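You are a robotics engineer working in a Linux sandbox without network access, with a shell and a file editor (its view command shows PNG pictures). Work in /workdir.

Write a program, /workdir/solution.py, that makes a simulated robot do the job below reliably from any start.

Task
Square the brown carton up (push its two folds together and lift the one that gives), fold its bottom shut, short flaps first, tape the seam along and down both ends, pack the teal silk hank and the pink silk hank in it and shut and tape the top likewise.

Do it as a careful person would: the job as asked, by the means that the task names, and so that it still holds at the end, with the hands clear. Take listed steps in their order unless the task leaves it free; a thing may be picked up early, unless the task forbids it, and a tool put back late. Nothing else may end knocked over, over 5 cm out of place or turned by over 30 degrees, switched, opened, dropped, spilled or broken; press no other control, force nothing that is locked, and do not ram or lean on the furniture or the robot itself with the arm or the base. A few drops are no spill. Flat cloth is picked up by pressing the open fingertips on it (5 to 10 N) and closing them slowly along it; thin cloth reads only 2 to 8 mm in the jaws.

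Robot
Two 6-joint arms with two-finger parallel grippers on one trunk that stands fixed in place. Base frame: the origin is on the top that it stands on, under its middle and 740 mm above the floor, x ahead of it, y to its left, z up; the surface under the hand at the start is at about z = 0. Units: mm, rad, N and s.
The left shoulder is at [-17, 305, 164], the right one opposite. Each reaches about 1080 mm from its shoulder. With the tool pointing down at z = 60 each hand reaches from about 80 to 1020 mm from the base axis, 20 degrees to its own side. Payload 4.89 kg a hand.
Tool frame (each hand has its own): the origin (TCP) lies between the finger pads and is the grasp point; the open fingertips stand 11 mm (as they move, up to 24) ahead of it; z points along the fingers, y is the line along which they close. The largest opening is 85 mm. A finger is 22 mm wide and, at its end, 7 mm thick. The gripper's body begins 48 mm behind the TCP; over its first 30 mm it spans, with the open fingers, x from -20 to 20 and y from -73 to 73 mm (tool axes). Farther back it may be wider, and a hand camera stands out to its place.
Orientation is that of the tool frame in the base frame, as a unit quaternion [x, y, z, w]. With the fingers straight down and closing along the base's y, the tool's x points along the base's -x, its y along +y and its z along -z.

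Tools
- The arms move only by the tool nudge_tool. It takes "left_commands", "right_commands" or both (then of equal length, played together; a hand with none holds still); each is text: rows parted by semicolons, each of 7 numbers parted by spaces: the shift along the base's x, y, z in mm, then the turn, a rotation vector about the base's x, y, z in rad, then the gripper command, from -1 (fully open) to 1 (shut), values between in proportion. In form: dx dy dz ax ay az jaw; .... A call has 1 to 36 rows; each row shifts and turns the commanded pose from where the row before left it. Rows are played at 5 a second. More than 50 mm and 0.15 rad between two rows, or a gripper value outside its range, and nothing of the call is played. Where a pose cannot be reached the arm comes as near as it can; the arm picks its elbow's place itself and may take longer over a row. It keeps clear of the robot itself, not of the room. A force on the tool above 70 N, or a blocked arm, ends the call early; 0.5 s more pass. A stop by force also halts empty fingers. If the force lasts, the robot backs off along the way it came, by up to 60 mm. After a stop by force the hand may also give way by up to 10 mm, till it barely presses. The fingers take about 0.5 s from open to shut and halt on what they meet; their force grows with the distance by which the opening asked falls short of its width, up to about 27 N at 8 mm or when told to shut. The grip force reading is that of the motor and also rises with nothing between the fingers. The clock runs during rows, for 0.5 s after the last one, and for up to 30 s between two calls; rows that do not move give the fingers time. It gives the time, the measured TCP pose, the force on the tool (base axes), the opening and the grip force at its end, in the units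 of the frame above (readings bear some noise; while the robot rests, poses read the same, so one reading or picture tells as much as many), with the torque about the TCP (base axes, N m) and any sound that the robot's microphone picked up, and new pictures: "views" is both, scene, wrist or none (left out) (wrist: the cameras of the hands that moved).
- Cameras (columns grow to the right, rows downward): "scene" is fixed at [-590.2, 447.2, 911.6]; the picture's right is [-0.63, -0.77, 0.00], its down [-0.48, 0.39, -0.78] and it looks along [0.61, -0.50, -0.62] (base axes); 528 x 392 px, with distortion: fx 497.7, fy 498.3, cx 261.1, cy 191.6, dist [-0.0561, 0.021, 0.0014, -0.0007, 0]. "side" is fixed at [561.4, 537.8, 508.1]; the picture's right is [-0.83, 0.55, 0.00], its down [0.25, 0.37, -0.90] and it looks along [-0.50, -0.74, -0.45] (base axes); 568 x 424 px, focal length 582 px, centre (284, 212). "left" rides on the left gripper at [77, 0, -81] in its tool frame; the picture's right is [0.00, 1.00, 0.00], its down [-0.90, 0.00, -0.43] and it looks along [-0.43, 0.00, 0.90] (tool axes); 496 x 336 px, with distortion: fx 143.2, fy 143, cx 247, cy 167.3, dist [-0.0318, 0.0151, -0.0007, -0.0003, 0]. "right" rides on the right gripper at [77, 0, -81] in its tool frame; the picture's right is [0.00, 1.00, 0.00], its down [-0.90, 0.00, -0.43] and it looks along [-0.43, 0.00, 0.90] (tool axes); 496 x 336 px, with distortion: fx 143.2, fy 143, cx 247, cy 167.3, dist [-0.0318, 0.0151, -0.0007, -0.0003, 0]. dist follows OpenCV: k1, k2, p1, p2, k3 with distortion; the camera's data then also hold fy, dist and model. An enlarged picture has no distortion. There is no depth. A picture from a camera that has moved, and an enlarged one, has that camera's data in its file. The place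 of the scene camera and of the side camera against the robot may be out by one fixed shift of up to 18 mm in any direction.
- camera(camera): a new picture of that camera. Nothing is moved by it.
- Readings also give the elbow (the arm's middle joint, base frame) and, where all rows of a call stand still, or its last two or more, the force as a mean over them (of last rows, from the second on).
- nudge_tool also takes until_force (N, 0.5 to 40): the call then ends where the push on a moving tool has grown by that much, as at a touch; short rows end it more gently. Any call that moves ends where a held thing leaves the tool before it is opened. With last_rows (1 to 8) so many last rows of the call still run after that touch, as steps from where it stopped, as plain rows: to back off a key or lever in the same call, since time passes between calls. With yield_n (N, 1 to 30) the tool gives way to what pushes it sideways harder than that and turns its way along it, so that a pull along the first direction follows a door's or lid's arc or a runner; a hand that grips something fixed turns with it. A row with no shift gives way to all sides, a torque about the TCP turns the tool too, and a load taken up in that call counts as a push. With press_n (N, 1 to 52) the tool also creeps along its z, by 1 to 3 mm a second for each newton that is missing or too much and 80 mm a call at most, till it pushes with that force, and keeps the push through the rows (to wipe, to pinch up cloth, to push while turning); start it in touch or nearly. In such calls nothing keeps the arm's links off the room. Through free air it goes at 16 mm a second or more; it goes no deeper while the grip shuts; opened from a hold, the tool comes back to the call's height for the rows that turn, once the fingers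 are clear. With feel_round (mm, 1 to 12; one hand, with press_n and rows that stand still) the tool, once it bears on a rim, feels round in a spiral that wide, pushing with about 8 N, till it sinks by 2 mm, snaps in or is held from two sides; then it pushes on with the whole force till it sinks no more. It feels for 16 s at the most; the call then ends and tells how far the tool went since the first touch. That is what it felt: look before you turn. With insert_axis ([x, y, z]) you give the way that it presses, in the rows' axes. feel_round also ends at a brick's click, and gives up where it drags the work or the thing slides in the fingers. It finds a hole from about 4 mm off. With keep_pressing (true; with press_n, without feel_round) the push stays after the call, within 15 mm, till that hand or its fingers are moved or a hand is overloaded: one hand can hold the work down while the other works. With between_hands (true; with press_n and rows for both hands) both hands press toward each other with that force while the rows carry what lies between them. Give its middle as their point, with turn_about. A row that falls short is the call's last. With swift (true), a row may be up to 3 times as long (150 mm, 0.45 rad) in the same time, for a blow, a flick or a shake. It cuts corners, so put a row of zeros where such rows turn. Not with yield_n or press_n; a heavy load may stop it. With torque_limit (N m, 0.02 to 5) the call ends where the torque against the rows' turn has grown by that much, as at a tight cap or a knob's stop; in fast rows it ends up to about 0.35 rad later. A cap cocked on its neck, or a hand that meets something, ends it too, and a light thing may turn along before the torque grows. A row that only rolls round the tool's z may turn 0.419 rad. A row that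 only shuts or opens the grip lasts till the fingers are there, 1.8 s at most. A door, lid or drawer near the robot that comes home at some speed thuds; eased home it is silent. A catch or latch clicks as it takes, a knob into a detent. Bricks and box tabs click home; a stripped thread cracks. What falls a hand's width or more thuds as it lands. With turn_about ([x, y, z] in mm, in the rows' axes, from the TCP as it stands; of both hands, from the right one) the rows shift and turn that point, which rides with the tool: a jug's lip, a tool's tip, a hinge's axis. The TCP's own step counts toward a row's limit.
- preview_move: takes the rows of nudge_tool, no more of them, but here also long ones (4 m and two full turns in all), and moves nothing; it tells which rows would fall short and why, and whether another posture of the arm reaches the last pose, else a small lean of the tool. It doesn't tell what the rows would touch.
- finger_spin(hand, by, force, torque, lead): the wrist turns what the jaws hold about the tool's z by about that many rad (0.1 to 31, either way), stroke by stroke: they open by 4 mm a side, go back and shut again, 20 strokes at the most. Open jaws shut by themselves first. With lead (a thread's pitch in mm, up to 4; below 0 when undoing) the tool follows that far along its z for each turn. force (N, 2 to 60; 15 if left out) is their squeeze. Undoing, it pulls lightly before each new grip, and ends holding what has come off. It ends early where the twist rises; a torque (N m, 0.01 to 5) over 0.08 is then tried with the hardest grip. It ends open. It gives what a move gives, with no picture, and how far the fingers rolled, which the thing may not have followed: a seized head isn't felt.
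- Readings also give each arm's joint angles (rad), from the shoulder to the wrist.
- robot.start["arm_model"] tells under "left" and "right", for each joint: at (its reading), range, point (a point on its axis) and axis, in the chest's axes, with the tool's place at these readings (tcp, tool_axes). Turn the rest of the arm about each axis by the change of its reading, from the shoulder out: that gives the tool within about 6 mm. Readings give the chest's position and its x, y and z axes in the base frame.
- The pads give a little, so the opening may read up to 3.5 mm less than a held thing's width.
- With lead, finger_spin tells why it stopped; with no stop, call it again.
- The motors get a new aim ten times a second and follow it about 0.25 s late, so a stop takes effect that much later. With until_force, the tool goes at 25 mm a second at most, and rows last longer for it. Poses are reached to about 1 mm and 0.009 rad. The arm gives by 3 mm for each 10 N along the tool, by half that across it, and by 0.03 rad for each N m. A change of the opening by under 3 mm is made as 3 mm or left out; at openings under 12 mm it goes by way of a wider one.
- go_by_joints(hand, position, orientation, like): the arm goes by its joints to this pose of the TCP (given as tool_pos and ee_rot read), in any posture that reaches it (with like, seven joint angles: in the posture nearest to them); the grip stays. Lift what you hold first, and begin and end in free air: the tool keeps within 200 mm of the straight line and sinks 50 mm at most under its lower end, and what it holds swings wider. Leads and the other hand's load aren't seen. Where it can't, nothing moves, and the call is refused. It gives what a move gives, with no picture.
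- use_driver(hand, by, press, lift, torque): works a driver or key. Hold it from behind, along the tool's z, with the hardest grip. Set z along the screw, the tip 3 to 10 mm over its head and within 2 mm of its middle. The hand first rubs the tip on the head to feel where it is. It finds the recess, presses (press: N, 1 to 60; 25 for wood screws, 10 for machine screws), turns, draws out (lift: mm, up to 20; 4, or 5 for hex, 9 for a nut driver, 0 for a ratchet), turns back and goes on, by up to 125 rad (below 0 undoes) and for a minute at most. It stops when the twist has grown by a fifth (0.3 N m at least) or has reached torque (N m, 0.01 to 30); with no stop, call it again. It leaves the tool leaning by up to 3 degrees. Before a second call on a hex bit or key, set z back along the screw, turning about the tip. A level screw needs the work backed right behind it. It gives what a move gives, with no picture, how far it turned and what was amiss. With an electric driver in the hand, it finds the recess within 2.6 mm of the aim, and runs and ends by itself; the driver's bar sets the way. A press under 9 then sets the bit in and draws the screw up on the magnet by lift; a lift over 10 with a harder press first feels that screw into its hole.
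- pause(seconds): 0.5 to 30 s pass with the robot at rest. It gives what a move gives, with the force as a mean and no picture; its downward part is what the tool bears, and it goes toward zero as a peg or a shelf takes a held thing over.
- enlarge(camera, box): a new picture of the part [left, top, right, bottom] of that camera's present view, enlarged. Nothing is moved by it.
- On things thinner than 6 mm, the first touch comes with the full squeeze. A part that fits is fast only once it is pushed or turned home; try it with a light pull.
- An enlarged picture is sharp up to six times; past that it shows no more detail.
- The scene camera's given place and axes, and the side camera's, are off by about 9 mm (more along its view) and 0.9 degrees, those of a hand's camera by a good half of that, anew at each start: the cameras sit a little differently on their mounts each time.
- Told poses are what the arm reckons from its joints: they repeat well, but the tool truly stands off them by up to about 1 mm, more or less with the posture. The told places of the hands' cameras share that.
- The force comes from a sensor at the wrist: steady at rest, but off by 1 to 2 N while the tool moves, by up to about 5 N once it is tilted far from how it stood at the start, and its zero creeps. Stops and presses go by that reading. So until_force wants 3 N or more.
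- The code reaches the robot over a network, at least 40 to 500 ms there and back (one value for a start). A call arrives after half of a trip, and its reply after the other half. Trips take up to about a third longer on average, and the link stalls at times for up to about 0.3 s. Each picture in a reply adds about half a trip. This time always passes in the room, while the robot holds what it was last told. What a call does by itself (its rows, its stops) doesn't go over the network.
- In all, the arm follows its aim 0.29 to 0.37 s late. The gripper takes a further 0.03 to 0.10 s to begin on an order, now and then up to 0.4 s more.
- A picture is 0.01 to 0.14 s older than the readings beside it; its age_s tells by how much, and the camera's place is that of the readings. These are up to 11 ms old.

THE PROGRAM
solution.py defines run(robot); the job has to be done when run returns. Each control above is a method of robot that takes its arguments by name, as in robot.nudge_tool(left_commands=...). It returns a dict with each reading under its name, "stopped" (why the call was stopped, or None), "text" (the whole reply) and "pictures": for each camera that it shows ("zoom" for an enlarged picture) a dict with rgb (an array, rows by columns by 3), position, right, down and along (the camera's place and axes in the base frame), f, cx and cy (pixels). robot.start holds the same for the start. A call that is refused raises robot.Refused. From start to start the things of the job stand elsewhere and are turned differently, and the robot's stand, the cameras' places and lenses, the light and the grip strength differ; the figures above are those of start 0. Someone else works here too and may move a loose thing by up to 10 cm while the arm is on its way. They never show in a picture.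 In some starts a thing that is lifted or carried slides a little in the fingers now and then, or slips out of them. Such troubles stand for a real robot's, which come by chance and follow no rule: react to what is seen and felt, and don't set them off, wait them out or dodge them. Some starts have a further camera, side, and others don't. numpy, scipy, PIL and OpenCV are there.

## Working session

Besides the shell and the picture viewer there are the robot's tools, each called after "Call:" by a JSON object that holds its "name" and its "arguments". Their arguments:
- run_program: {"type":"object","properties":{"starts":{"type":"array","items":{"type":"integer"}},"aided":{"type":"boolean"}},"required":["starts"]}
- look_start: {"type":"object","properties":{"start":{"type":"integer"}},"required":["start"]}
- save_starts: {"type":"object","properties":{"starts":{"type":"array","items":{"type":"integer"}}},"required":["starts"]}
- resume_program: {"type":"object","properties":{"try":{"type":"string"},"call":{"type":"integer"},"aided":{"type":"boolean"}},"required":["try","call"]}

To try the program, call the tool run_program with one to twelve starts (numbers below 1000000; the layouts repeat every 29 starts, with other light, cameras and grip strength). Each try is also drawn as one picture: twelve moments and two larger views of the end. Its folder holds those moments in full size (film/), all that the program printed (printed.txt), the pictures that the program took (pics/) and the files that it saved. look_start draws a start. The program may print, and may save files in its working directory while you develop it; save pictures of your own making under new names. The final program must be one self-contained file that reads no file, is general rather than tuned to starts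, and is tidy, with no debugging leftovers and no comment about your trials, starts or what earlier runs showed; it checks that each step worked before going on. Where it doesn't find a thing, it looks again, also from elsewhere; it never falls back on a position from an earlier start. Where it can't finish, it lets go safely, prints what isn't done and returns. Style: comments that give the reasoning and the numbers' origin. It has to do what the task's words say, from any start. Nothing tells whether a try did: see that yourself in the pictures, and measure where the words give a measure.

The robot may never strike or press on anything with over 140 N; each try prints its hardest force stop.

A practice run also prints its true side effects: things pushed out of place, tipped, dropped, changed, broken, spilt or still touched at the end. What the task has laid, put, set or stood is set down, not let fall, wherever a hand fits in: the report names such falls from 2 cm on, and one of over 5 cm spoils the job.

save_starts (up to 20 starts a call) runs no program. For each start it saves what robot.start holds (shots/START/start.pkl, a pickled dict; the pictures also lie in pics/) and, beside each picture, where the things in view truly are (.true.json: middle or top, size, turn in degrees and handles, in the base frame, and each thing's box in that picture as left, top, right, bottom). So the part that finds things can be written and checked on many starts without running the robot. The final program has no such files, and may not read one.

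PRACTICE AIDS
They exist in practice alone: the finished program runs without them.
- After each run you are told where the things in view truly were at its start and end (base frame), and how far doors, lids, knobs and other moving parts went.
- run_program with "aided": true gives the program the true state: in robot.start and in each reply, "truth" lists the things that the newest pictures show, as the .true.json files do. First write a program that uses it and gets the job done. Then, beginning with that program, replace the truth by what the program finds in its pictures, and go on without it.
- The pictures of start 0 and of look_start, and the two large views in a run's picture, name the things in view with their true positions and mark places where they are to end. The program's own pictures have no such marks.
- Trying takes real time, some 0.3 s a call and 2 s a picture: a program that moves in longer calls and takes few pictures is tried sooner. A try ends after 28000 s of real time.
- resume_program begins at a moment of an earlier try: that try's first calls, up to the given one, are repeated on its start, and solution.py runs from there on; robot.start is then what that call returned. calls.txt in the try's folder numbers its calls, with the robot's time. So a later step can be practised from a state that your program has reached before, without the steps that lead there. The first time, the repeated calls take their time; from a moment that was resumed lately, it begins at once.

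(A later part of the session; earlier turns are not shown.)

Call:
{"name": "run_program", "arguments": {"starts": [1008,1001,1003,1004], "aided": true}}

```text
start 1008: the program ran to its end; ended at 171 s after 81 calls; force stops 0; side effects: none; picture: runs/081_start1008/film.png
truly, at the start (base frame, mm): brown carton middle [172.0, -151.0, 2.0], turned -84.0 degrees; teal silk hank middle [165.0, 100.0, 27.0], turned 119.0 degrees; brown carton inside top [132.0, -156.0, 79.0], turned -84.0 degrees; pink silk hank middle [240.0, 141.0, 27.0], turned 119.0 degrees; carton leaflet middle [501.0, -192.0, 133.0], turned -91.0 degrees; blue towel middle [290.0, 366.0, 26.0], its own corners [[234.0, 280.0, 9.0], [267.0, 335.0, 1.0], [325.0, 450.0, 1.0], [230.0, 330.0, 14.0]], 16% lying open; order board middle [202.0, 121.0, 3.0], turned 29.0 degrees
truly, at the end (base frame, mm): brown carton middle [172.0, -151.0, 2.0], turned -84.0 degrees; teal silk hank middle [165.0, 100.0, 27.0], turned 119.0 degrees; brown carton inside top [132.0, -156.0, 79.0], turned -84.0 degrees; pink silk hank middle [240.0, 141.0, 27.0], turned 119.0 degrees; blue towel middle [290.0, 366.0, 26.0], its own corners [[234.0, 280.0, 9.0], [267.0, 335.0, 1.0], [325.0, 450.0, 1.0], [230.0, 330.0, 14.0]], 16% lying open; carton leaflet middle [623.0, 325.0, 133.0], turned -90.0 degrees; brown carton back top flap middle [271.0, -291.0, 11.0], turned to 0.0 degrees (shut 90.0, open 0.0); order board middle [202.0, 121.0, 3.0], turned 29.0 degrees
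truly, parts that move: brown carton back top flap turns from 90 (shut) to 0 (open) degrees: 0 at the start, 0 to 0 on the way, 0 at the end; brown carton back wall turns from 90 (shut) to 0 (open) degrees: 178 at the start, 178 to 178 on the way, 178 at the end; brown carton back bottom flap turns from 90 (shut) to 0 (open) degrees: 0 at the start, 0 to 0 on the way, 0 at the end; brown carton front top flap turns from 90 (shut) to 0 (open) degrees: 0 at the start, 0 to 0 on the way, 0 at the end; brown carton left top flap turns from 90 (shut) to 0 (open) degrees: 0 at the start, 0 to 0 on the way, 0 at the end; brown carton left wall turns from 90 (shut) to 0 (open) degrees: 2 at the start, 2 to 2 on the way, 2 at the end; brown carton front bottom flap turns from 90 (shut) to 0 (open) degrees: 0 at the start, 0 to 0 on the way, 0 at the end; brown carton left bottom flap turns from 90 (shut) to 0 (open) degrees: 0 at the start, 0 to 0 on the way, 0 at the end

start 1001: the program ran to its end; ended at 940 s after 367 calls; force stops 0; side effects: none; picture: runs/081_start1001/film.png
truly, at the start (base frame, mm): brown carton middle [157.0, -165.0, 2.0], turned -90.0 degrees; teal silk hank middle [259.0, 170.0, 27.0], turned -43.0 degrees; brown carton inside top [117.0, -165.0, 79.0], turned -90.0 degrees; pink silk hank middle [200.0, 107.0, 27.0], turned -43.0 degrees; carton leaflet middle [503.0, -250.0, 133.0], turned -84.0 degrees; brown carton back top flap middle [240.0, -315.0, 11.0], turned to 0.0 degrees (shut 90.0, open 0.0); brown carton front top flap middle [241.0, -165.0, 2.0], turned to 0.0 degrees (shut 90.0, open 0.0); brown carton back wall middle [157.0, -315.0, 11.0], turned to 178.0 degrees (shut 90.0, open 0.0); brown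 carton left top flap middle [237.0, -130.0, 8.0], turned to 0.0 degrees (shut 90.0, open 0.0)
truly, at the end (base frame, mm): brown carton middle [201.0, -197.0, 47.0], turned 180.0 degrees; teal silk hank middle [232.0, -118.0, 28.0], turned -90.0 degrees; brown carton inside top [202.0, -120.0, 8.0], turned 180.0 degrees; pink silk hank middle [172.0, -121.0, 27.0], turned 90.0 degrees; carton leaflet middle [508.0, -252.0, 133.0], turned -85.0 degrees; blue towel middle [290.0, 369.0, 22.0], its own corners [[232.0, 279.0, 9.0], [267.0, 335.0, 1.0], [322.0, 449.0, 1.0], [226.0, 340.0, 1.0]], 18% lying open; order board middle [230.0, 138.0, 3.0], turned -133.0 degrees; brown carton left top flap middle [275.0, -121.0, 89.0], turned to 90.0 degrees (shut 90.0, open 0.0)
truly, parts that move: brown carton back top flap turns from 90 (shut) to 0 (open) degrees: 0 at the start, -70.2 to 90.3 on the way, 90.3 at the end; brown carton front top flap turns from 90 (shut) to 0 (open) degrees: 0 at the start, -67.7 to 90.3 on the way, 90.3 at the end; brown carton back wall turns from 90 (shut) to 0 (open) degrees: 178 at the start, 45.1 to 178 on the way, 90.4 at the end; brown carton left top flap turns from 90 (shut) to 0 (open) degrees: 0 at the start, 0 to 160.6 on the way, 90 at the end; brown carton left wall turns from 90 (shut) to 0 (open) degrees: 2 at the start, 2 to 134.9 on the way, 89.6 at the end; brown carton left bottom flap turns from 90 (shut) to 0 (open) degrees: 0 at the start, 0 to 155.3 on the way, 89.7 at the end; brown carton front bottom flap turns from 90 (shut) to 0 (open) degrees: 0 at the start, 0 to 90.4 on the way, 90 at the end; brown carton back bottom flap turns from 90 (shut) to 0 (open) degrees: 0 at the start, 0 to 90.3 on the way,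 90 at the end

start 1003: the program ran to its end; ended at 834 s after 367 calls; force stops 0; side effects: none; picture: runs/081_start1003/film.png
truly, at the start (base frame, mm): brown carton middle [116.0, -170.0, 2.0], turned -111.0 degrees; teal silk hank middle [244.0, 153.0, 27.0], turned -73.0 degrees; brown carton inside top [79.0, -156.0, 79.0], turned -111.0 degrees; pink silk hank middle [162.0, 128.0, 27.0], turned -73.0 degrees; carton leaflet middle [490.0, -206.0, 133.0], turned -86.0 degrees; red tape gun middle [228.0, -606.0, 29.0], turned 2.0 degrees
truly, at the end (base frame, mm): brown carton middle [221.0, -197.0, 47.0], turned 179.0 degrees; teal silk hank middle [252.0, -117.0, 27.0], turned -90.0 degrees; brown carton inside top [222.0, -120.0, 8.0], turned 179.0 degrees; pink silk hank middle [191.0, -117.0, 28.0], turned 89.0 degrees; carton leaflet middle [492.0, -208.0, 133.0], turned -87.0 degrees; blue towel middle [290.0, 368.0, 22.0], its own corners [[232.0, 279.0, 9.0], [267.0, 335.0, 1.0], [326.0, 450.0, 1.0], [224.0, 340.0, 1.0]], 18% lying open; order board middle [203.0, 140.0, 3.0], turned -163.0 degrees; brown carton left top flap middle [295.0, -122.0, 89.0], turned to 90.0 degrees (shut 90.0, open 0.0)
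truly, parts that move: brown carton back top flap turns from 90 (shut) to 0 (open) degrees: 0 at the start, -69.3 to 90.3 on the way, 90.3 at the end; brown carton front top flap turns from 90 (shut) to 0 (open) degrees: 0 at the start, -69 to 90.3 on the way, 90.3 at the end; brown carton left top flap turns from 90 (shut) to 0 (open) degrees: 0 at the start, 0 to 157.2 on the way, 90 at the end; brown carton back wall turns from 90 (shut) to 0 (open) degrees: 178 at the start, 45.1 to 178 on the way, 90.9 at the end; brown carton left wall turns from 90 (shut) to 0 (open) degrees: 2 at the start, 2 to 134.9 on the way, 89.1 at the end; brown carton left bottom flap turns from 90 (shut) to 0 (open) degrees: 0 at the start, 0 to 163.5 on the way, 89.7 at the end; brown carton front bottom flap turns from 90 (shut) to 0 (open) degrees: 0 at the start, 0 to 90.3 on the way, 90 at the end; brown carton back bottom flap turns from 90 (shut) to 0 (open) degrees: 0 at the start, 0 to 90.3 on the way, 90 at the end

start 1004: the program ran to its end; ended at 1142 s after 533 calls; force stops 0; side effects: none; picture: runs/081_start1004/film.png
truly, at the start (base frame, mm): brown carton middle [150.0, -186.0, 2.0], turned -70.0 degrees; teal silk hank middle [228.0, 84.0, 27.0], turned 3.0 degrees; brown carton inside top [113.0, -200.0, 79.0], turned -70.0 degrees; pink silk hank middle [232.0, -2.0, 27.0], turned 3.0 degrees; carton leaflet middle [475.0, -203.0, 133.0], turned -83.0 degrees; red tape gun middle [178.0, -561.0, 29.0], turned 7.0 degrees; brown carton left top flap middle [213.0, -126.0, 8.0], turned to 0.0 degrees (shut 90.0, open 0.0); order board middle [230.0, 41.0, 3.0], turned -87.0 degrees; brown carton front top flap middle [229.0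, -158.0, 2.0], turned to 0.0 degrees (shut 90.0, open 0.0); brown carton right top flap middle [288.0, -333.0, 4.0], turned to -0.0 degrees (shut 90.0, open 0.0); brown carton right wall middle [213.0, -360.0, 4.0], turned to 2.0 degrees (shut 90.0, open 0.0); brown carton back top flap middle [280.0, -298.0, 11.0], turned to 0.0 degrees (shut 90.0, open 0.0); brown carton back wall middle [201.0, -327.0, 11.0], turned to 178.0 degrees (shut 90.0, open 0.0); brown carton right bottom flap middle [138.0, -388.0, 4.0], turned to -0.0 degrees (shut 90.0, open 0.0); brown carton left wall middle [138.0, -153.0, 8.0], turned to 2.0 degrees (shut 90.0, open 0.0); brown carton back bottom flap middle [122.0, -356.0, 11.0], turned to 0.0 degrees (shut 90.0, open 0.0)
truly, at the end (base frame, mm): brown carton middle [234.0, -226.0, 47.0], turned 180.0 degrees; teal silk hank middle [262.0, -147.0, 27.0], turned 91.0 degrees; brown carton inside top [234.0, -149.0, 8.0], turned 180.0 degrees; pink silk hank middle [202.0, -146.0, 28.0], turned 91.0 degrees; carton leaflet middle [478.0, -218.0, 133.0], turned -83.0 degrees; blue towel middle [291.0, 369.0, 22.0], its own corners [[232.0, 279.0, 9.0], [267.0, 335.0, 1.0], [324.0, 449.0, 1.0], [225.0, 340.0, 1.0]], 18% lying open; brown carton left top flap middle [306.0, -150.0, 89.0], turned to 90.0 degrees (shut 90.0, open 0.0); brown carton left wall middle [345.0, -149.0, 47.0], turned to 89.2 degrees (shut 90.0, open 0.0); brown carton front top flap middle [234.0, -188.0, 93.0], turned to 90.3 degrees (shut 90.0, open 0.0)
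truly, parts that move: brown carton left top flap turns from 90 (shut) to 0 (open) degrees: 0 at the start, 0 to 159.9 on the way, 90 at the end; brown carton front top flap turns from 90 (shut) to 0 (open) degrees: 0 at the start, -68.9 to 90.3 on the way, 90.3 at the end; brown carton right top flap turns from 90 (shut) to 0 (open) degrees: -0 at the start, -0 to 159.7 on the way, 90 at the end; brown carton right wall turns from 90 (shut) to 0 (open) degrees: 2 at the start, 2 to 134.9 on the way, 89.2 at the end; brown carton back top flap turns from 90 (shut) to 0 (open) degrees: 0 at the start, -63.5 to 90.3 on the way, 90.3 at the end; brown carton back wall turns from 90 (shut) to 0 (open) degrees: 178 at the start, 45.1 to 178 on the way, 90.8 at the end; brown carton right bottom flap turns from 90 (shut) to 0 (open) degrees: -0 at the start, -0 to 158.2 on the way, 89.7 at the end; brown carton left wall turns from 90 (shut) to 0 (open) degrees: 2 at the start, 2 to 134.9 on the way, 89.2 at the end
```

```bash
cd /workdir/src; W=260 ./show 081; sed -n 1,200p dev2.py
```

```text
== runs/081_start1001
0#1 1#19 2#37 3#111 4#131
  grip#164 [-200.7   32.9    2.2   41.3] 5#177 6#211 7#256 8#280
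  grip#296 [-200.9   33.5    2.1   42.9]
  grip#300 [-201.    33.1    2.1   42.6] 9#313 10#331 11#349
END 367 940s 
== runs/081_start1003
0#1 1#19 2#37 3#111
  look#121  BOTTOM.short_in [461, 9, 2, 89, 3, -4, 86, 85] err[0.1, 4.2, -0.1] s0.97/0.90 d0.4 rbf=86 4#132 5#178 6#212 7#258 8#282 9#314 10#332 11#348
END 367 834s 
== runs/081_start1004
0#1
  look#19  pink hank [232, -2, -178, 28, 2, 0] err[0.1, 0.0, -0.9] s0.64/0.62 d1.4 
  look#19  LEAFLET [475, -201, -83] err[0.1, 1.6, -0.5] s0.68/0.63 d0.3  1#19
  look#23  LEAFLET [141, -253, -135] err[-334.3, -50.2, -51.8] s0.63/0.53 d1.6 
  look#27 NONE LEAFLET [170, -175, -116] err[-305.3, 27.6, -32.6] s0.20/0.08 d0.9 
    >>#29 attempt:1873/slide_leaflet:1342  ["right hand out of reach, approached as far as the arm can: row 4 (row 4: the arm would meet the robot's body; "]
  TROUBLE#29 Trouble('an arm fell short of its aim') [('slide_leaflet', 1342)]
  look#35 NONE LEAFLET [169, -176, -116] err[-306.2, 26.9, -32.6] s0.20/0.09 d1.1 
  look#39 NONE LEAFLET [195, -204, -101] err[-280.2, -0.7, -17.7] s0.16/0.08 d1.4 
  look#57  LEAFLET [475, -201, -83] err[-0.0, 1.7, -0.5] s0.67/0.61 d0.3 
  look#61  LEAFLET [145, -259, -133] err[-330.0, -56.3, -50.0] s0.62/0.50 d2.0 
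    >>#63 attempt:1873/slide_leaflet:1342  ["right hand out of reach, approached as far as the arm can: row 4 (row 4: the arm would meet the robot's body; "]
  TROUBLE#63 Trouble('an arm fell short of its aim') [('slide_leaflet', 1342)]
  look#69 NONE LEAFLET [173, -178, -114] err[-301.8, 25.2, -31.4] s0.19/0.08 d1.7 
  look#73 NONE LEAFLET [224, -324, -250] err[-250.6, -120.9, 12.6] s0.41/0.37 d1.1 
  look#91  LEAFLET [475, -201, -84] err[0.0, 1.7, -0.5] s0.68/0.63 d0.3 
  look#95  LEAFLET [151, -265, -131] err[-324.4, -62.0, -47.9] s0.58/0.50 d2.6 
    >>#97 attempt:1873/slide_leaflet:1342  ["right hand out of reach, approached as far as the arm can: row 3 (row 3: the arm would meet the robot's body; "]
  TROUBLE#97 Trouble('an arm fell short of its aim') [('slide_leaflet', 1342)]
  look#103 NONE LEAFLET [170, -187, -114] err[-305.0, 15.8, -31.0] s0.18/0.08 d1.8 
  look#107 NONE LEAFLET [191, -210, -101] err[-284.0, -7.5, -18.3] s0.16/0.07 d1.2 
  look#125  LEAFLET [475, -201, -83] err[-0.0, 1.7, -0.5] s0.68/0.62 d0.3 
  look#129  LEAFLET [141, -253, -135] err[-333.7, -50.3, -51.6] s0.63/0.53 d1.9 
    >>#131 attempt:1873/slide_leaflet:1342  ["right hand out of reach, approached as far as the arm can: row 4 (row 4: the arm would meet the robot's body; "]
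  TROUBLE#131 Trouble('an arm fell short of its aim') [('slide_leaflet', 1342)]
  look#137 NONE LEAFLET [170, -175, -115] err[-305.2, 27.6, -32.2] s0.19/0.08 d1.0 
  look#141 NONE LEAFLET [191, -202, -102] err[-284.2, 0.6, -18.5] s0.16/0.06 d1.3 
  look#159  LEAFLET [475, -202, -83] err[-0.1, 1.5, -0.5] s0.69/0.62 d0.3 
  look#163 NONE LEAFLET [141, -256, -135] err[-333.7, -52.9, -51.8] s0.55/0.45 d2.1 
  near#166 NONE LEAFLET [504, -225, -84] err[28.9, -22.2, -1.1] s0.54/0.37 d1.1 
  TROUBLE#166 Trouble('the leaflet has moved') [('slide_leaflet', 1342)]
  look#172  LEAFLET [474, -205, -83] err[-1.4, -2.2, -0.2] s0.65/0.58 d0.3 
  look#185  LEAFLET [622, 342, -90] err[-1.1, 17.3, 0.0] s0.77/0.73 d0.9  2#185
  look#248  BOTTOM.open [433, -117, -72, 90, 1, -1, 6, -5] err[-0.6, 5.1, 0.2] s0.97/0.91 d0.4  3#260 4#281
  grip#311 [-205.2   33.6   11.3   46.3]
  grip#315 [-205.2   32.4   11.3   46.3] 5#329 6#376 7#422 8#446
  grip#462 [-199.6   33.1    3.4   41. ]
  grip#466 [-200.2   32.5    3.8   41.1] 9#479 10#497 11#515
  look#519  LEAFLET [624, 342, -90] err[1.2, 16.6, -0.3] s0.80/0.77 d0.6 
END 533 1142s 
== runs/081_start1008
0#1
  look#19  LEAFLET [503, -188, -91] err[1.5, 4.0, -0.3] s0.91/0.88 d0.3 
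  look#19  FLAT [189, -303, -264] err[17.7, -151.3, 0.2] s0.99/0.98 d0.3  1#19 2#37
  look#42  FLAT [191, -304, -264] err[19.5, -152.0, 0.4] s0.99/0.92 d0.4 lw=2
    >>#43 73/open_carton:1409/pull_carton_out:1432  ['left hand out of reach, approached as far as the arm can: row 25 (row 25: the arm would meet the other arm; sh']
  TROUBLE#43 Trouble('an arm fell short of its aim') [('open_carton', 1409), ('pull_carton_out', 1432)]
  look#49  FLAT [191, -304, -264] err[19.7, -152.1, 0.5] s0.99/0.91 d0.4 lw=2
    >>#50 73/open_carton:1409/pull_carton_out:1432  ['left hand out of reach, approached as far as the arm can: row 21 (row 21: the arm would meet the other arm; sh']
  TROUBLE#50 Trouble('an arm fell short of its aim') [('open_carton', 1409), ('pull_carton_out', 1432)]
  look#56  FLAT [190, -304, -264] err[19.2, -151.9, 0.5] s1.00/0.94 d0.3 lw=2
    >>#57 73/open_carton:1409/pull_carton_out:1432  ['left hand out of reach, approached as far as the arm can: row 6 (row 6: the arm would meet the other arm; shor']
  TROUBLE#57 Trouble('an arm fell short of its aim') [('open_carton', 1409), ('pull_carton_out', 1432)]
  look#63  FLAT [191, -303, -264] err[19.3, -151.5, 0.5] s1.00/0.93 d0.3 lw=2
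    >>#64 73/open_carton:1409/pull_carton_out:1432  ['left hand out of reach, approached as far as the arm can: row 6 (row 6: the arm would meet the other arm; shor']
  TROUBLE#64 Trouble('an arm fell short of its aim') [('open_carton', 1409), ('pull_carton_out', 1432)]
  look#70  FLAT [190, -304, -264] err[19.2, -151.7, 0.4] s1.00/0.93 d0.3 lw=2
    >>#71 73/open_carton:1409/pull_carton_out:1432  ['left hand out of reach, approached as far as the arm can: row 6 (row 6: the arm would meet the other arm; shor']
  TROUBLE#71 Trouble('an arm fell short of its aim') [('open_carton', 1409), ('pull_carton_out', 1432)]
  look#77  FLAT [190, -304, -264] err[19.1, -151.7, 0.4] s1.00/0.94 d0.3 lw=2
    >>#78 73/open_carton:1409/pull_carton_out:1432  ['left hand out of reach, approached as far as the arm can: row 6 (row 6: the arm would meet the other arm; shor']
  TROUBLE#78 Trouble('an arm fell short of its aim') [('open_carton', 1409), ('pull_carton_out', 1432)]
Could not square the carton up: an arm fell short of its aim. Not done: square the carton up, fold the bottom shut, tape the bottom, turn the carton over, pack the hanks, fold the top shut, tape the top
Not done: put the leaflet back, as the unfinished carton is in its way.
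END 81 171s lw=2
11:48:53
def yaw_of(v): return float(np.degrees(np.arctan2(v[1], v[0])))
NAMES={'leaflet':'carton leaflet','gun':'red tape gun','teal hank':'teal silk hank','pink hank':'pink silk hank','carton':'brown carton inside'}
MODELS={k:v for k,v in list(globals().items()) if isinstance(v,Model)}|{n+(' %d'%i if i else ''):m for n,ms in HANKS.items() for i,m in enumerate(ms)}|{n+'.'+f:getattr(e,f) for n,e in(('BOTTOM',BOTTOM),('TOP',TOP)) for f in End._fields[1:]}
def mname(m): return next(k for k,v in MODELS.items() if v.parts is m.parts and v.colour is m.colour and v.spread==m.spread)
def true_place(T,name,shape,old=None):
    t=T.get(NAMES[name])
    if shape=='ON_END':
        if not all('brown carton '+k in T for k in('back top flap','front top flap')): return None
        a,b=[vec(*T['brown carton '+k]['pivot']) for k in('back top flap','front top flap')]; yaw=yaw_of(a-b)-90
        return Place(level(a+b)/2-33*heading(yaw)[0],yaw)
    if t is None: return None
    c=level(t.get('centre',t.get('top'))); yaw=t['yaw']; e,n=heading(yaw)
    if name=='gun': c=c+36.8*e+9.2*n
    if name=='carton':
        a=[T[k]['now'] if 'back' not in k else 180-T[k]['now'] for k in('brown carton left wall','brown carton right wall','brown carton back wall') if k in T]
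        a=a[0] if a else 90
        if shape in('FLAT','TUBE'): c=c+39.5*n
        if shape!='FLAT': c=c+75*cos(a)*e
    if old is not None and name!='gun': yaw=old.yaw+wrap(yaw-old.yaw,180)
    return Place(c,yaw)
def true_gun(t):
    d=vec(*t['handles'][0])-t['centre']
    def res(n):
        A=gun_axes(*n); return np.r_[A@vec(-93.5,-17,0)-d,np.degrees(np.arccos(np.clip(A[2,2],-1,1)))-t['tilt'],0.5*wrap(yaw_of(A[:,0])-t['yaw']),min(0,6+t['centre'][2]+((np.vstack([NOSE,PLATE,*GUN_PARTS])+vec(36.8,9.2,0))@A[2]).min())]
    n=min((least_squares(res,vec(t['yaw'],p,r)) for r in(-150,-90,-20,20,90,150) for p in(-30,30)),key=lambda f:f.cost).x
    c=t['centre']+gun_axes(*n)@vec(36.8,9.2,0); return vec(c[0],c[1],n[0],c[2],n[1],wrap(n[2]))
def dump(j):
    return _pickle.dumps({k:v for k,v in vars(j).items() if k not in('robot','arms','things','home','missed_at')}|{'things':{n:(tuple(t.place),mname(t.model),t.own) for n,t in j.things.items()},'home':{n:tuple(p) for n,p in getattr(j,'home',{}).items()}})
def restore(j,b):
    d=_pickle.loads(b); vars(j).update(d); j.things={n:Thing(Place(*p),MODELS[m],np.r_[o,0,0][:3] if 'hank' in n else o) for n,(p,m,o) in d['things'].items()}; j.home={n:Place(*p) for n,p in d['home'].items()}
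_locate=locate; FITS=[]
def locate(*a):
    f=_locate(*a); FITS.append((f,a[1])); return f
def verdict(name,T):
    f,m=max(FITS,key=lambda e:e[0].merit); p=Place(level(f.numbers),f.numbers[2]); tp=true_place(T,name,mname(m),p)
    err=np.r_[(p.c-tp.c)[:2],wrap(p.yaw-tp.yaw)] if tp else np.zeros(3)
    if mname(m)=='FALLEN_GUN' and tp:
        err=f.numbers-true_gun(T[NAMES[name]]); err[[2,4,5]]=wrap(err[[2,4,5]])
    return '%s %s err%s s%.2f/%.2f d%.1f %s'%(mname(m),f.numbers.round().astype(int).tolist(),err.round(1).tolist() if tp else '?',f.share,f.snug,f.doubt,flaps(T) if name=='carton' else ''),f,err
#HOOKS
FINDS=[]; _find=Job.find
def _f(s,name,views,models,anywhere=True):
    if DRY:
        t=s.things[name]
        return t if s.board else t._replace(place=true_place(SPY.T,name,'FLAT') or Place(vec(200,-570,0),0))
    FITS.clear(); FINDS.append((name,[v.call for v in views],[(mname(m),m.own) for m in models],anywhere,dump(s))); r=_find(s,name,views,models,anywhere)
    T={}; [T.update(v.truth) for v in views]; text,f,err=verdict(name,T)
    (say if r is None or anywhere and (abs(err).max()>4 or f.share<.7) else log)('  %s#%d'%('look' if anywhere else 'near',SPY.calls),'' if r else 'NONE',text)
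    return r
Job.find=_f
_view=Job.view
def _v(s,*a):
    f=_sys._getframe(1); SPY.tag=f.f_locals.get('name',f.f_code.co_name).split()[0]; v=_view(s,*a); v.call=SPY.calls; v.truth=SPY.fresh; return v
Job.view=_v
_cm=camera_mounts
camera_mounts=lambda v:_cm(v) if not DRY else {h:np.zeros(6) for h in HANDS}
_gg=grip_on_gun
def grip_on_gun(v):
    if DRY: return GUN_GRIP
    g=_gg(v); (say if abs(g-GUN_GRIP).max()>3 else log)('  grip#%d'%SPY.calls,g); return g
_ts=taped_share
taped_share=lambda *a:1 if DRY else _ts(*a)
_complete=Job.complete; STEP=[0]
def _c(s,step,*a):
    JOB[0]=s; n=STEP[0]; STEP[0]+=1
    if STATE and n<STATE[0] or n>=STOP: return
    if STATE and n==STATE[0]: SPY.calls=STATE[1]; restore(s,STATE[2])
    def wrapped(*a):
        if not DRY: open('state_%d.txt'%SPY.calls,'w').write(repr((n,SPY.calls,dump(s))))
        try: return step(*a)
        except Trouble as t: say('  TROUBLE#%d'%SPY.calls,repr(t)[:120],[(f.name,f.lineno) for f in _tb.extract_tb(t.__traceback__) if f.name in vars(Job)]); raise
    say('%d:%s#%d'%(n,step.__name__,SPY.calls)); _complete(s,wrapped,*a)
Job.complete=_c
```

```bash
cd /workdir/src; cat p3_see.py
```

```text
# ----------------------------------------------------------------------------------------------
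# Finding things: a model of convex parts is moved until its outline lies on the thing's outline
# ----------------------------------------------------------------------------------------------

def ramp(value, low, high):
    return np.clip((value - low) / (high - low), 0, 1)


Hues = namedtuple("Hues", "red yellow glare")


def colour_gains(views):
    """The gains that take one camera's colour cast out. The bare table makes up over half of what
    lies within its edges, is greener than the rest, and has 0.82 as much red and blue as green."""
    rgb = np.vstack([view.rgb[on_table(view.at_height(view.pixels, 0)) & ~view.hidden & (view.rgb.max(2) < 220)]
                     for view in views]) + 1.0
    shares = rgb / rgb[:, 1:2]
    return vec(0.82, 1, 0.82) / np.median(shares[shares[:, 0] <= np.median(shares[:, 0])], axis=0)


def hues(view):
    """Red over green and green over blue, as shares, so that shade does not change them; and where
    red is clipped, which happens between 225 and 255, as the exposure has it."""
    rgb = cv2.GaussianBlur(view.rgb.astype(np.float32), (0, 0), 0.7)
    white = max(np.percentile(rgb[..., :2].max(2), 97), 225)
    r, g, b = np.moveaxis(rgb * np.float32(view.gains), 2, 0)
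    return Hues((r - g) / (r + g + 10), (g - b) / (g + b + 10), ramp(rgb[..., 0] / white, 0.88, 0.95))


# Each of these gives 1 for a thing's colour and 0 for others. Red over green is about -0.09 for
# the table, 0.03 for paper, 0.11 for card, 0.4 for the gun's red and the pink hank and -0.6 for
# the teal one; green over blue is 0.09 for the table, 0.2 for card and 0.4 for the tape.
def card_colour(hue):
    return ramp(hue.red, -0.04, 0.06)


def paper_colour(hue):
    return ramp(hue.red, -0.06, 0.01)


def gun_colour(hue):
    vivid = np.maximum(ramp(hue.red, 0.2, 0.3), ramp(hue.yellow, 0.3, 0.4))
    lit = ramp(hue.red, -0.02, 0.1) * (0.45 + 0.55 * vivid)  # with a sheen on it, tape is as pale as card
    dazzled = hue.glare * ramp(hue.red + hue.yellow, 0.05, 0.12) * (0.8 + 0.2 * ramp(hue.red, 0.15, 0.2))
    return np.maximum(lit, dazzled) * ramp(hue.yellow, -0.15, -0.05)


def handle_colour(hue):
    return ramp(hue.red - hue.yellow, 0.05, 0.18) * ramp(hue.yellow, -0.06, 0)


# A quarter of a hank is its white band, so other colours count less against it.
def teal_colour(hue):
    return 0.25 + 0.75 * ramp(-hue.red, 0.2, 0.4) * ramp(-hue.yellow, -0.15, -0.08)


def pink_colour(hue):
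    return 0.25 + 0.75 * ramp(hue.red, 0.1, 0.3) * ramp(-hue.yellow, -0.04, 0.1)


def outlines(view, parts):
    """For each convex part, its corners in the picture and the order of those on its outline."""
    corners = [view.project(part) for part in parts]
    return [(c, cv2.convexHull(c.astype(np.float32), returnPoints=False)[:, 0]) for c in corners]


def silhouette(view, parts, shrink=1):
    mask = np.zeros((view.size[1] // shrink, view.size[0] // shrink), np.uint8)
    for corners, order in outlines(view, parts):
        points = np.clip((corners[order] + 0.5) / shrink - 0.5, -1e4, 1e4)
        cv2.fillConvexPoly(mask, np.round(points * 8).astype(np.int32), 1, shift=3)
    return mask


def hidden_by(view, rods):
    """The pixels that the arms cover."""
    mask = np.zeros(view.size[::-1], np.uint8)
    ring = np.array([heading(yaw)[0] for yaw in range(0, 360, 30)])
    for point, radius in zip(*rod_points(rods, 9)):
        offset = point - view.eye
        if offset @ view.axes[:, 2] > 0 and norm(offset) > 1.3 * radius + 5:
            radius = (radius + 3) / np.sqrt(1 - ((radius + 3) / norm(offset)) ** 2)
            disc = view.project(point + radius * ring @ frame(offset, view.axes[:, 0] + 0.01).T)
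            cv2.fillConvexPoly(mask, cv2.convexHull(np.clip(disc, -1e4, 1e4).astype(np.int32)), 1)
    # The camera's own gripper is too near for that. Its links and palm lie within 78 of the
    # tool's axis and over 24 behind the TCP, in a plane 20 toward the camera.
    eye, rays = (view.eye - view.pose.p) @ view.pose.R, view.rays(view.pixels) @ view.pose.R
    crossing = eye + rays * (20 - eye[0]) / np.minimum(rays[..., :1], -1e-3)
    return (mask > 0) | (crossing[..., 2] < -24) & (abs(crossing[..., 1]) < 78)


def behind(carton, points, eye):
    """Which points the standing carton's walls hide from the eye."""
    rise = np.maximum(top_of(carton) - points[:, 2:], 0) / (eye[2] - points[:, 2:])
    rays = points + np.linspace(0, 1, 20)[:, None, None] * np.minimum(rise, 1) * (eye - points)
    inside = (abs((rays - carton.place.c) @ np.transpose(carton.place.axes)) < (HALF_LENGTH, HALF_WIDTH)).all(2)
    return inside.any(0) & ~inside.all(0)


def on_table(points):
    return ((points[..., :2] > TABLE_MIN + 8) & (points[..., :2] < TABLE_MAX - 8)).all(-1)


class Sight:
    """What one view says about one thing: 1 where it shows the thing's colour, -1 where it shows
    another, and 0 where it cannot tell because an arm is in the way or the background looks alike."""

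    def __init__(self, view, colour, lookalikes=(), carton=None):
        self.view, self.carton = view, carton
        ground = view.at_height(view.pixels, 0)
        backed = on_table(ground)
        if colour not in (card_colour, paper_colour):  # vivid things stand out from the wall, too
            backed |= ground[..., 0] > TABLE_MAX[0] - 9
        self.known = backed & ~view.hidden & (silhouette(view, lookalikes) == 0)
        self.score = ((2 * colour(hues(view)) - 1) * self.known).astype(np.float32)
        width, height = view.size[0] // 2, view.size[1] // 2
        self.coarse = cv2.resize(self.score[:2 * height, :2 * width], (width, height), interpolation=cv2.INTER_AREA)

    def edges(self, parts, reach):
        """Points on the model's outline, as (corner, next corner, share between them), their outward
        normals, and how many pixels out the thing's edge lies (nan if there is none in reach)."""
        spots, normals, first, everything = [], [], 0, []
        for corners, order in outlines(self.view, parts):
            for i, j in zip(order, np.roll(order, -1)):
                span = corners[j] - corners[i]
                count = min(int(norm(span) / 5 + 0.7), 150)
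                spots += [(first + i, first + j, (k + 0.5) / count) for k in range(count)]
                normals += [vec(span[1], -span[0]) / (norm(span) + 1e-9)] * count
            first += len(corners)
            everything.append(corners)
        spots, normals = np.reshape(spots, (-1, 3)), np.reshape(normals, (-1, 2))
        points = on_outline(np.vstack(everything), spots)
        keep = ((sample(silhouette(self.view, parts), points + 2.5 * normals) < 0.3)
                & (sample(self.known, points + 3 * normals) > 0.9) & (sample(self.known, points - 3 * normals) > 0.9))
        if self.carton:
            keep &= ~behind(self.carton, on_outline(np.vstack(parts), spots), self.view.eye)
        spots, normals, points = spots[keep], normals[keep], points[keep]
        steps = np.arange(-reach, reach + 0.1, 0.25)
        rise = 0
        for gap in (0.7, 2.0):
            inner, outer = (sample(self.score, points[:, None] + (steps + side)[:, None] * normals[:, None])
                            for side in (-gap, gap))
            rise = rise + (inner - outer) * (outer != 0) * (inner != 0)
        best = np.argmax(rise - 0.5 * abs(steps) / reach, axis=1)
        return spots, normals, np.where(rise[np.arange(len(best)), best] > 1.0, steps[best], np.nan)

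    def vote(self, points):
        return sample(self.score, self.view.project(points))


def on_outline(corners, spots):
    i, j, share = spots[:, 0].astype(int), spots[:, 1].astype(int), spots[:, 2:]
    return corners[i] * (1 - share) + corners[j] * share


def sample(image, pixels):
    return map_coordinates(image, [pixels[..., 1], pixels[..., 0]], float, order=1)


def coverage(sights, parts):
    return sum(float((silhouette(sight.view, parts, 2) * sight.coarse).sum()) for sight in sights)


def settle(sights, model, numbers, steps):
    """Shifts and turns the model by ever smaller steps for as long as it covers more of the colour."""
    best = coverage(sights, model(numbers))
    for step in steps:
        moved = True
        while moved:
            moved = False
            for change in np.vstack([np.eye(3), -np.eye(3)]) * step * vec(1, 1, 0.5):
                trial = np.r_[numbers[:3] + change, numbers[3:]]
                score = coverage(sights, model(trial))
                if score > best and on_table(trial):
                    best, numbers, moved = score, trial, True
    return best, numbers


Fit = namedtuple("Fit", "numbers share snug doubt merit")


def fit_outline(sights, model, numbers, spread):
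    """Gauss-Newton on the outline. numbers are x, y, yaw and then the model's own, which are known
    beforehand within spread. Tells what share of the outline lies within 6 mm of an edge and what
    share snugly on one, the doubt left in the place (mm, a degree counting as two), and a merit by
    which rival fits are compared: first whether it is believable at all, and then what it covers."""
    before, trust = numbers, np.r_[1e-5, 1e-5, 1e-5, 4 / np.square(spread)]
    for reach in (16, 10, 7, 5, 4, 3, 3):
        parts = model(numbers)
        shapes = [np.vstack(parts)] + [np.vstack(model(numbers + 0.1 * change)) for change in np.eye(len(numbers))]
        normal, pull = np.diag(trust), trust * (before - numbers)
        for sight in sights:
            spots, normals, offset = sight.edges(parts, reach)
            seen = np.isfinite(offset)
            out = np.array([(on_outline(sight.view.project(shape), spots) * normals).sum(1) for shape in shapes])
            slope = (out[1:] - out[0])[:, seen] / 0.1
            weighted = slope / (1 + (offset[seen] * 4 / reach) ** 2)
            normal, pull = normal + weighted @ slope.T, pull + weighted @ offset[seen]
        numbers = numbers + np.linalg.solve(normal, pull)
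    parts = model(numbers)
    scales = [sight.view.focal[0] / norm(parts[0].mean(0) - sight.view.eye) for sight in sights]  # pixels a mm
    offsets = np.concatenate([sight.edges(parts, max(3, 6 * scale))[2] for sight, scale in zip(sights, scales)])
    share, snug = (count.sum() / max(len(offsets), 12) for count in (np.isfinite(offsets), abs(offsets) < 2))
    doubt = norm(np.sqrt(np.diag(np.linalg.inv(normal))[:3]) * vec(1, 1, 2))
    believable = share > 0.55 and doubt < 5 and on_table(numbers)
    return Fit(numbers, share, snug, doubt, (believable, coverage(sights, parts) * (1 + snug)))


def over_table(heights):
    """A grid of points over the whole table."""
    xs, ys = (np.arange(low, high, 8.0) for low, high in zip(TABLE_MIN, TABLE_MAX))
    return np.stack(np.meshgrid(xs, ys, heights), axis=-1)


def likely_spots(sights, height, size):
    """The three spots of the table over which the views agree best on seeing the colour."""
    points = over_table([height])[:, :, 0]
    votes = np.array([sight.vote(points) for sight in sights])
    votes = cv2.GaussianBlur(np.maximum(votes.sum(0), 0) / np.maximum((votes != 0).sum(0), 1), (0, 0), size / 24)
    spots = []
    for _ in range(3):
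        spots.append(points.reshape(-1, 3)[votes.argmax()])
        votes[np.linalg.norm(points - spots[-1], axis=2) < size] = -1
    return spots


# ---- The things' models, about their own middle on the table

HALF_LENGTH, HALF_WIDTH, BOARD, FLAP = 114, 79, 4, 76  # the carton, from outside
BALANCE = 60  # how far its centre of mass lies from its shut bottom, by the areas of walls and flaps


def block(x, y, z):
    return np.array([(a, b, c) for a in x for b in y for c in z], float)


def prism(corners, low, high):
    return np.array([(x, y, z) for x, y in corners for z in (low, high)], float)


def drum(radius, low, high):
    return prism([radius * heading(yaw)[0][:2] for yaw in range(0, 360, 15)], low, high)


def leaflet_parts():
    """A sheet on a card of 428 x 306 that leans back by 30 degrees."""
    return [block((-214, 214), (0, 3), (0, 306)) @ turn(X, -30.3).T + vec(0, -98.5, 1)]


def hank_parts(height, pitch, flatness):
    """130 long and oval: 54 by 42 where it lies flat, and the other way round on its edge."""
    corners = np.array([(s * x, (24 + flatness) * k * cos(a), (24 - flatness) * k * sin(a))
                        for s in (-1, 1) for x, k in ((42, 1), (56, 0.8), (65, 0.4)) for a in range(0, 360, 30)])
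    return [corners @ about(1, np.radians(pitch)).T + height * Z]


def gun_axes(yaw, pitch=0, roll=0):
    """x points toward the nose, and z out of the roll's hub."""
    return about(2, np.radians(yaw)) @ about(1, np.radians(pitch)) @ about(0, np.radians(roll))


# From the roll's middle. The steel plate mirrors whatever is round it, so it is no part of the outline.
HANDLE = vec(-123.5, -26, 0)
GUN_PARTS = [drum(53.8, -23, 25),
             HANDLE + np.vstack([block((-65.5, 65.5), (-y, y), (-z, z)) for y, z in ((11, 11), (5, 17))])]
HUBS = [drum(36, 25, 25), drum(36, -23, -23)]
PLATE = prism(((-75, 16), (32, 16), (110, -55), (103, -66), (-75, -42)), -29, -27)
NOSE = prism(((48, 25), (93, -66), (104, -72), (116, -59)), -23, 25)  # the tape on its way to the roller


def gun_parts(height=29, pitch=0, roll=0):
    """The roll of tape and the handle, about the roll's middle."""
    return [part @ gun_axes(0, pitch, roll).T + height * Z for part in GUN_PARTS]


def flat_parts():
    """The flat carton, about the middle of the wall that lies underneath."""
    return [np.vstack([block((-108, 261), (-121, 121), (1, 9)), block((40,), (-121, 121), (12,))])]


def tube_parts(angle):
    """The opened carton on its side, with the end walls at this angle."""
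    corners = block((-HALF_LENGTH, HALF_LENGTH), (-121.5, 121.5), (-HALF_WIDTH, HALF_WIDTH))
    return [corners @ np.array([X, Y, (cos(angle), 0, sin(angle))]) + HALF_WIDTH * sin(angle) * Z]


def box_parts(top, angle=90, long_left=90, long_right=90, short_near=90, short_far=90):
    """The standing carton with the flaps at its upper end folded in by these angles."""
    parts = [block((-HALF_LENGTH, HALF_LENGTH), (-HALF_WIDTH, HALF_WIDTH), (0, top - 3))]
    for inward, hinge, half, fold in ((-Y, vec(0, 77, top - 2), 108, long_left),
                                      (Y, vec(0, -77, top - 2), 108, long_right),
                                      (X, vec(-112, 0, top - 6), 73, short_near),
                                      (-X, vec(112, 0, top - 6), 73, short_far)):
        axes = np.array([sin(fold) * inward + cos(fold) * Z, inward[[1, 0, 2]], sin(fold) * Z - cos(fold) * inward])
        parts.append(hinge + block((0, FLAP), (-half, half), (-2, 2)) @ axes)
    return [part @ np.array([X, (cos(angle), sin(angle), 0), Z]) for part in parts]


def on_end_parts():
    """The carton standing on an end wall, about its centre of mass, with its open flaps toward +x."""
    return [block((-BALANCE, 169 - BALANCE), (-HALF_WIDTH, HALF_WIDTH), (0, 2 * HALF_LENGTH))]


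# own: the model's own numbers and spread: how well they are known; period: the turn that leaves its outline the same.
Model = namedtuple("Model", "parts colour own spread period", defaults=((), (), 180))
Thing = namedtuple("Thing", "place model own")


def placed(model):
    """The model's parts as a function of x, y, yaw and its own numbers."""
    return lambda numbers: [part @ about(2, np.radians(numbers[2])).T + level(numbers)
                            for part in model.parts(*numbers[3:])]


def parts_of(thing):
    return placed(thing.model)(np.r_[thing.place.c[:2], thing.place.yaw, thing.own])


def hollow(carton):
    """The open carton's flaps and four walls as convex parts."""
    box, *flaps = parts_of(carton)
    ends = box.reshape(2, 2, 2, 3)
    return flaps + [np.vstack([*wall, *(wall + 0.02 * (opposite - wall))])
                    for pair in (ends, ends.swapaxes(0, 1)) for wall, opposite in (pair, pair[::-1])]


def top_of(thing):
    return np.vstack(parts_of(thing))[:, 2].max()


def locate(sights, model, guess, anywhere=True):
    """The best fit of the model: at the guess if it fits there, else near it, else anywhere."""
    shape, numbers = placed(model), np.r_[guess.c[:2], guess.yaw, model.own]
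    if model is FALLEN_GUN:
        return fit_outline(sights, shape, fallen_gun(sights), model.spread)
    fits = []
    for steps in ((), (40, 20, 10, 5)):
        fits.append(fit_outline(sights, shape, settle(sights, shape, numbers, steps)[1], model.spread))
        if not anywhere or fits[-1].snug > 0.85 and fits[-1].doubt < 3:
            return fits[-1]
    corners = np.vstack(model.parts(*model.own))
    starts = [np.r_[spot[:2], guess.yaw + yaw, model.own]
              for spot in likely_spots(sights, corners[:, 2].mean(), np.ptp(corners[:, 1]))
              for yaw in np.arange(10, model.period, 20) - model.period / 2]
    for steps, kept in (((32,), 5), ((16, 8, 4), 2)):
        settled = sorted((settle(sights, shape, numbers, steps) for numbers in starts), key=lambda entry: -entry[0])
        starts = [numbers for _, numbers in settled[:kept]]
    fits += [fit_outline(sights, shape, numbers, model.spread) for numbers in starts]
    return max(fits, key=lambda fit: fit.merit)


def fallen_gun(sights):
    """A fallen gun may lie any way up, and its outline alone does not tell its two sides apart.
    So lines that are red in most views are tried as its handle, with the roll all round either
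    end, and the gun is painted into the views and moved until the colours agree best."""
    reds = [Sight(sight.view, handle_colour) for sight in sights]
    layers = [(sight.view, red.coarse, np.minimum(sight.coarse, -red.coarse), np.minimum(-sight.coarse, 0))
              for sight, red in zip(sights, reds)]
    walls = faces_of(parts_of(sights[0].carton))[0]

    def likeness(middle, axes):
        parts = roll, handle, hub, back_hub, plate, nose = [middle + (part - HANDLE) @ axes.T
                                                            for part in (*GUN_PARTS, *HUBS, PLATE, NOSE)]
        corners = np.vstack(parts)  # none of them can lie under the table, behind the wall or in the carton
        total = 100 * min(0, 6 + min(corners[:, 2].min(), TABLE_MAX[0] - corners[:, 0].max(),
                                     (corners @ walls[:, :3].T + walls[:, 3]).max(1).min()))
        for view, red, orange, steel in layers:
            coats = [(handle, red), (nose, np.maximum(orange, -0.3)), (roll, orange)]
            if (view.eye - middle) @ axes[:, 2] > 0:
                coats = [(plate, steel), *coats, (hub, red)]
            else:
                coats += [(back_hub, red), (plate, steel)]
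            painted = np.zeros_like(red)
            for part, colour in coats:
                cv2.copyTo(colour, silhouette(view, [part], 2), painted)
            total += painted.sum() * (900 / view.focal[0]) ** 2 / len(layers)  # about mm^2
        return total

    def refined(pose):
        best = likeness(*pose)
        for step in (20, 10, 5, 2.5):
            moved = True
            while moved:
                moved = False
                for axis, pivot in product((X, Y, Z, -X, -Y, -Z), (None, 0 * X, -HANDLE)):
                    middle, axes = pose
                    turned = axes if pivot is None else axes @ turn(axis, step if axis[0] else step / 2)
                    trial = middle + (step * axis if pivot is None else (axes - turned) @ pivot), turned
                    score = likeness(*trial)
                    if score > best:
                        best, pose, moved = score, trial, True
        return best, pose

    def votes(points):
        return sum(np.maximum(red.vote(points), 0) for red in reds)

    points = over_table(np.arange(12, 300, 12.0)).reshape(-1, 3)
    points = points[np.argsort(-votes(points))[:500]]
    poses, yaws = [], range(0, 360, 8)
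    for pitch in range(0, 81, 10):
        lines = np.array([np.outer(range(-48, 49, 12), gun_axes(yaw, pitch)[:, 0]) for yaw in yaws])
        spot, way = divmod(votes(points[:, None, None] + lines).sum(2).argmax(), len(yaws))
        poses += [(points[spot], gun_axes(yaws[way], pitch + end, roll))
                  for end in (0, 180) for roll in range(0, 360, 30)]
    poses.sort(key=lambda pose: -likeness(*pose))
    middle, axes = max(map(refined, poses[:8]), key=lambda entry: entry[0])[1]
    x, y, height = middle - axes @ HANDLE
    yaw, pitch, roll = Rotation.from_matrix(axes).as_euler("ZYX", degrees=True)
    return vec(x, y, yaw, height, pitch, roll)


def standing(top, long, short):
    return Model(lambda *own: box_parts(top, *own), card_colour, (90, long, long, short, short), (3, 8, 8, 8, 8))


LEAFLET = Model(leaflet_parts, paper_colour)
GUN = Model(gun_parts, gun_colour, period=360)
FALLEN_GUN = GUN._replace(own=(29, 0, 0), spread=(5, 3, 5))
# A hank lies flat; once it has fallen it may also lie on the other one, lean on a wall or hang in the flaps.
HANKS = {name: [Model(hank_parts, colour, (height, pitch, 1), (10, 5, 2))
                for height, pitch in ((27, 0), (70, 0), (55, 35), (55, -35), (150, 0))]
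         for name, colour in (("teal hank", teal_colour), ("pink hank", pink_colour))}
FLAT = Model(flat_parts, card_colour)
TUBE = Model(tube_parts, card_colour, (81,), (6,))
ON_END = Model(on_end_parts, card_colour)

# One end of the standing carton: its height once shut, and its shapes on the way there. A crease
# keeps about 0.6 of what it was bent beyond 13 degrees, which gives the angles that flaps rest at.
End = namedtuple("End", "top open short_in long_in shut")
BOTTOM, TOP = [End(top, *(standing(top, *folds) for folds in ((splay, 0), (splay, 88), (46, 88), (90, 90))))
               for top, splay in ((169, 0), (95, -33))]
UPRIGHT = standing(TOP.top, 0, 0)


# ---- The gun in the hand

# The gun's own axes: x toward the nose, z along the roller (up, as it lies), from the roller's middle.
ROLL = vec(-104.2, 59.2, 0)
RING = ROLL + 26 * Z + 36.5 * np.array([heading(yaw)[0] for yaw in range(0, 360, 4)])  # the roll's black core
GUN_GRIP = vec(-200, 33.3, 2, 38)  # the TCP on the handle, and the fingers' lean toward the nose


def dark_lines(view):
    red = cv2.GaussianBlur(np.log(view.rgb[..., 0] + np.float32(8)), (0, 0), 0.6)
    return np.minimum(cv2.morphologyEx(red, cv2.MORPH_BLACKHAT, np.ones((7, 7), np.uint8)), 0.8)


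def grip_on_gun(view):
    """Where the fingers hold the gun now, as in GUN_GRIP. Between the flat pads it can slide two
    ways and pivot; all three show in the ellipse that the roll's black core makes in the picture."""
    lines = dark_lines(view)

    def lightness(grip, image):
        ring = view.pose.p + (RING - grip[:3]) @ leaning(X, grip[3], X) @ view.pose.R.T
        return -sample(image, view.project(ring)).mean()

    blurred = [cv2.GaussianBlur(lines, (0, 0), size) for size in (3, 1.5, 0.7)]
    starts = [GUN_GRIP + (along, 0, up, pivot) for along in range(-24, 25, 8) for up in range(-16, 17, 8)
              for pivot in range(-24, 25, 4)]
    fits, bounds = [], GUN_GRIP[:, None] + np.outer((35, 8, 25, 30), (-1, 1))
    for grip in sorted(starts, key=lambda grip: lightness(grip, blurred[0]))[:3]:
        for image in blurred:
            fit = minimize(lightness, grip, image, "Nelder-Mead", tol=0.02, bounds=bounds,
                           options={"initial_simplex": grip + np.vstack([np.zeros(4), 2 * np.eye(4)])})
            grip = fit.x
        fits.append(fit)
    best = min(fits, key=lambda fit: fit.fun)
    if best.fun > -0.15:
        raise Trouble("the gun sits badly in the fingers")
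    return best.x


# ---- Laid tape

def taped_share(view, start, stop, across):
    """What share of a line on the carton has tape on it and 10 mm to either side. Tape is more
    vivid than the card beside it, in the light as in the shade."""
    line = np.linspace(start, stop, 16)[:, None]
    vivid = cv2.GaussianBlur(sum(hues(view)[:2]), (0, 0), 1.5)
    left, right, beside = (np.median(sample(vivid, view.project(line + np.outer(offsets, across))), axis=1)
                           for offsets in (range(4, 15), range(-14, -3), (*range(-60, -44), *range(45, 61))))
    print('     vivid', (np.minimum(left, right) - beside).round(2).tolist()[::3])
    return np.mean(np.minimum(left, right) - beside > 0.05)
```

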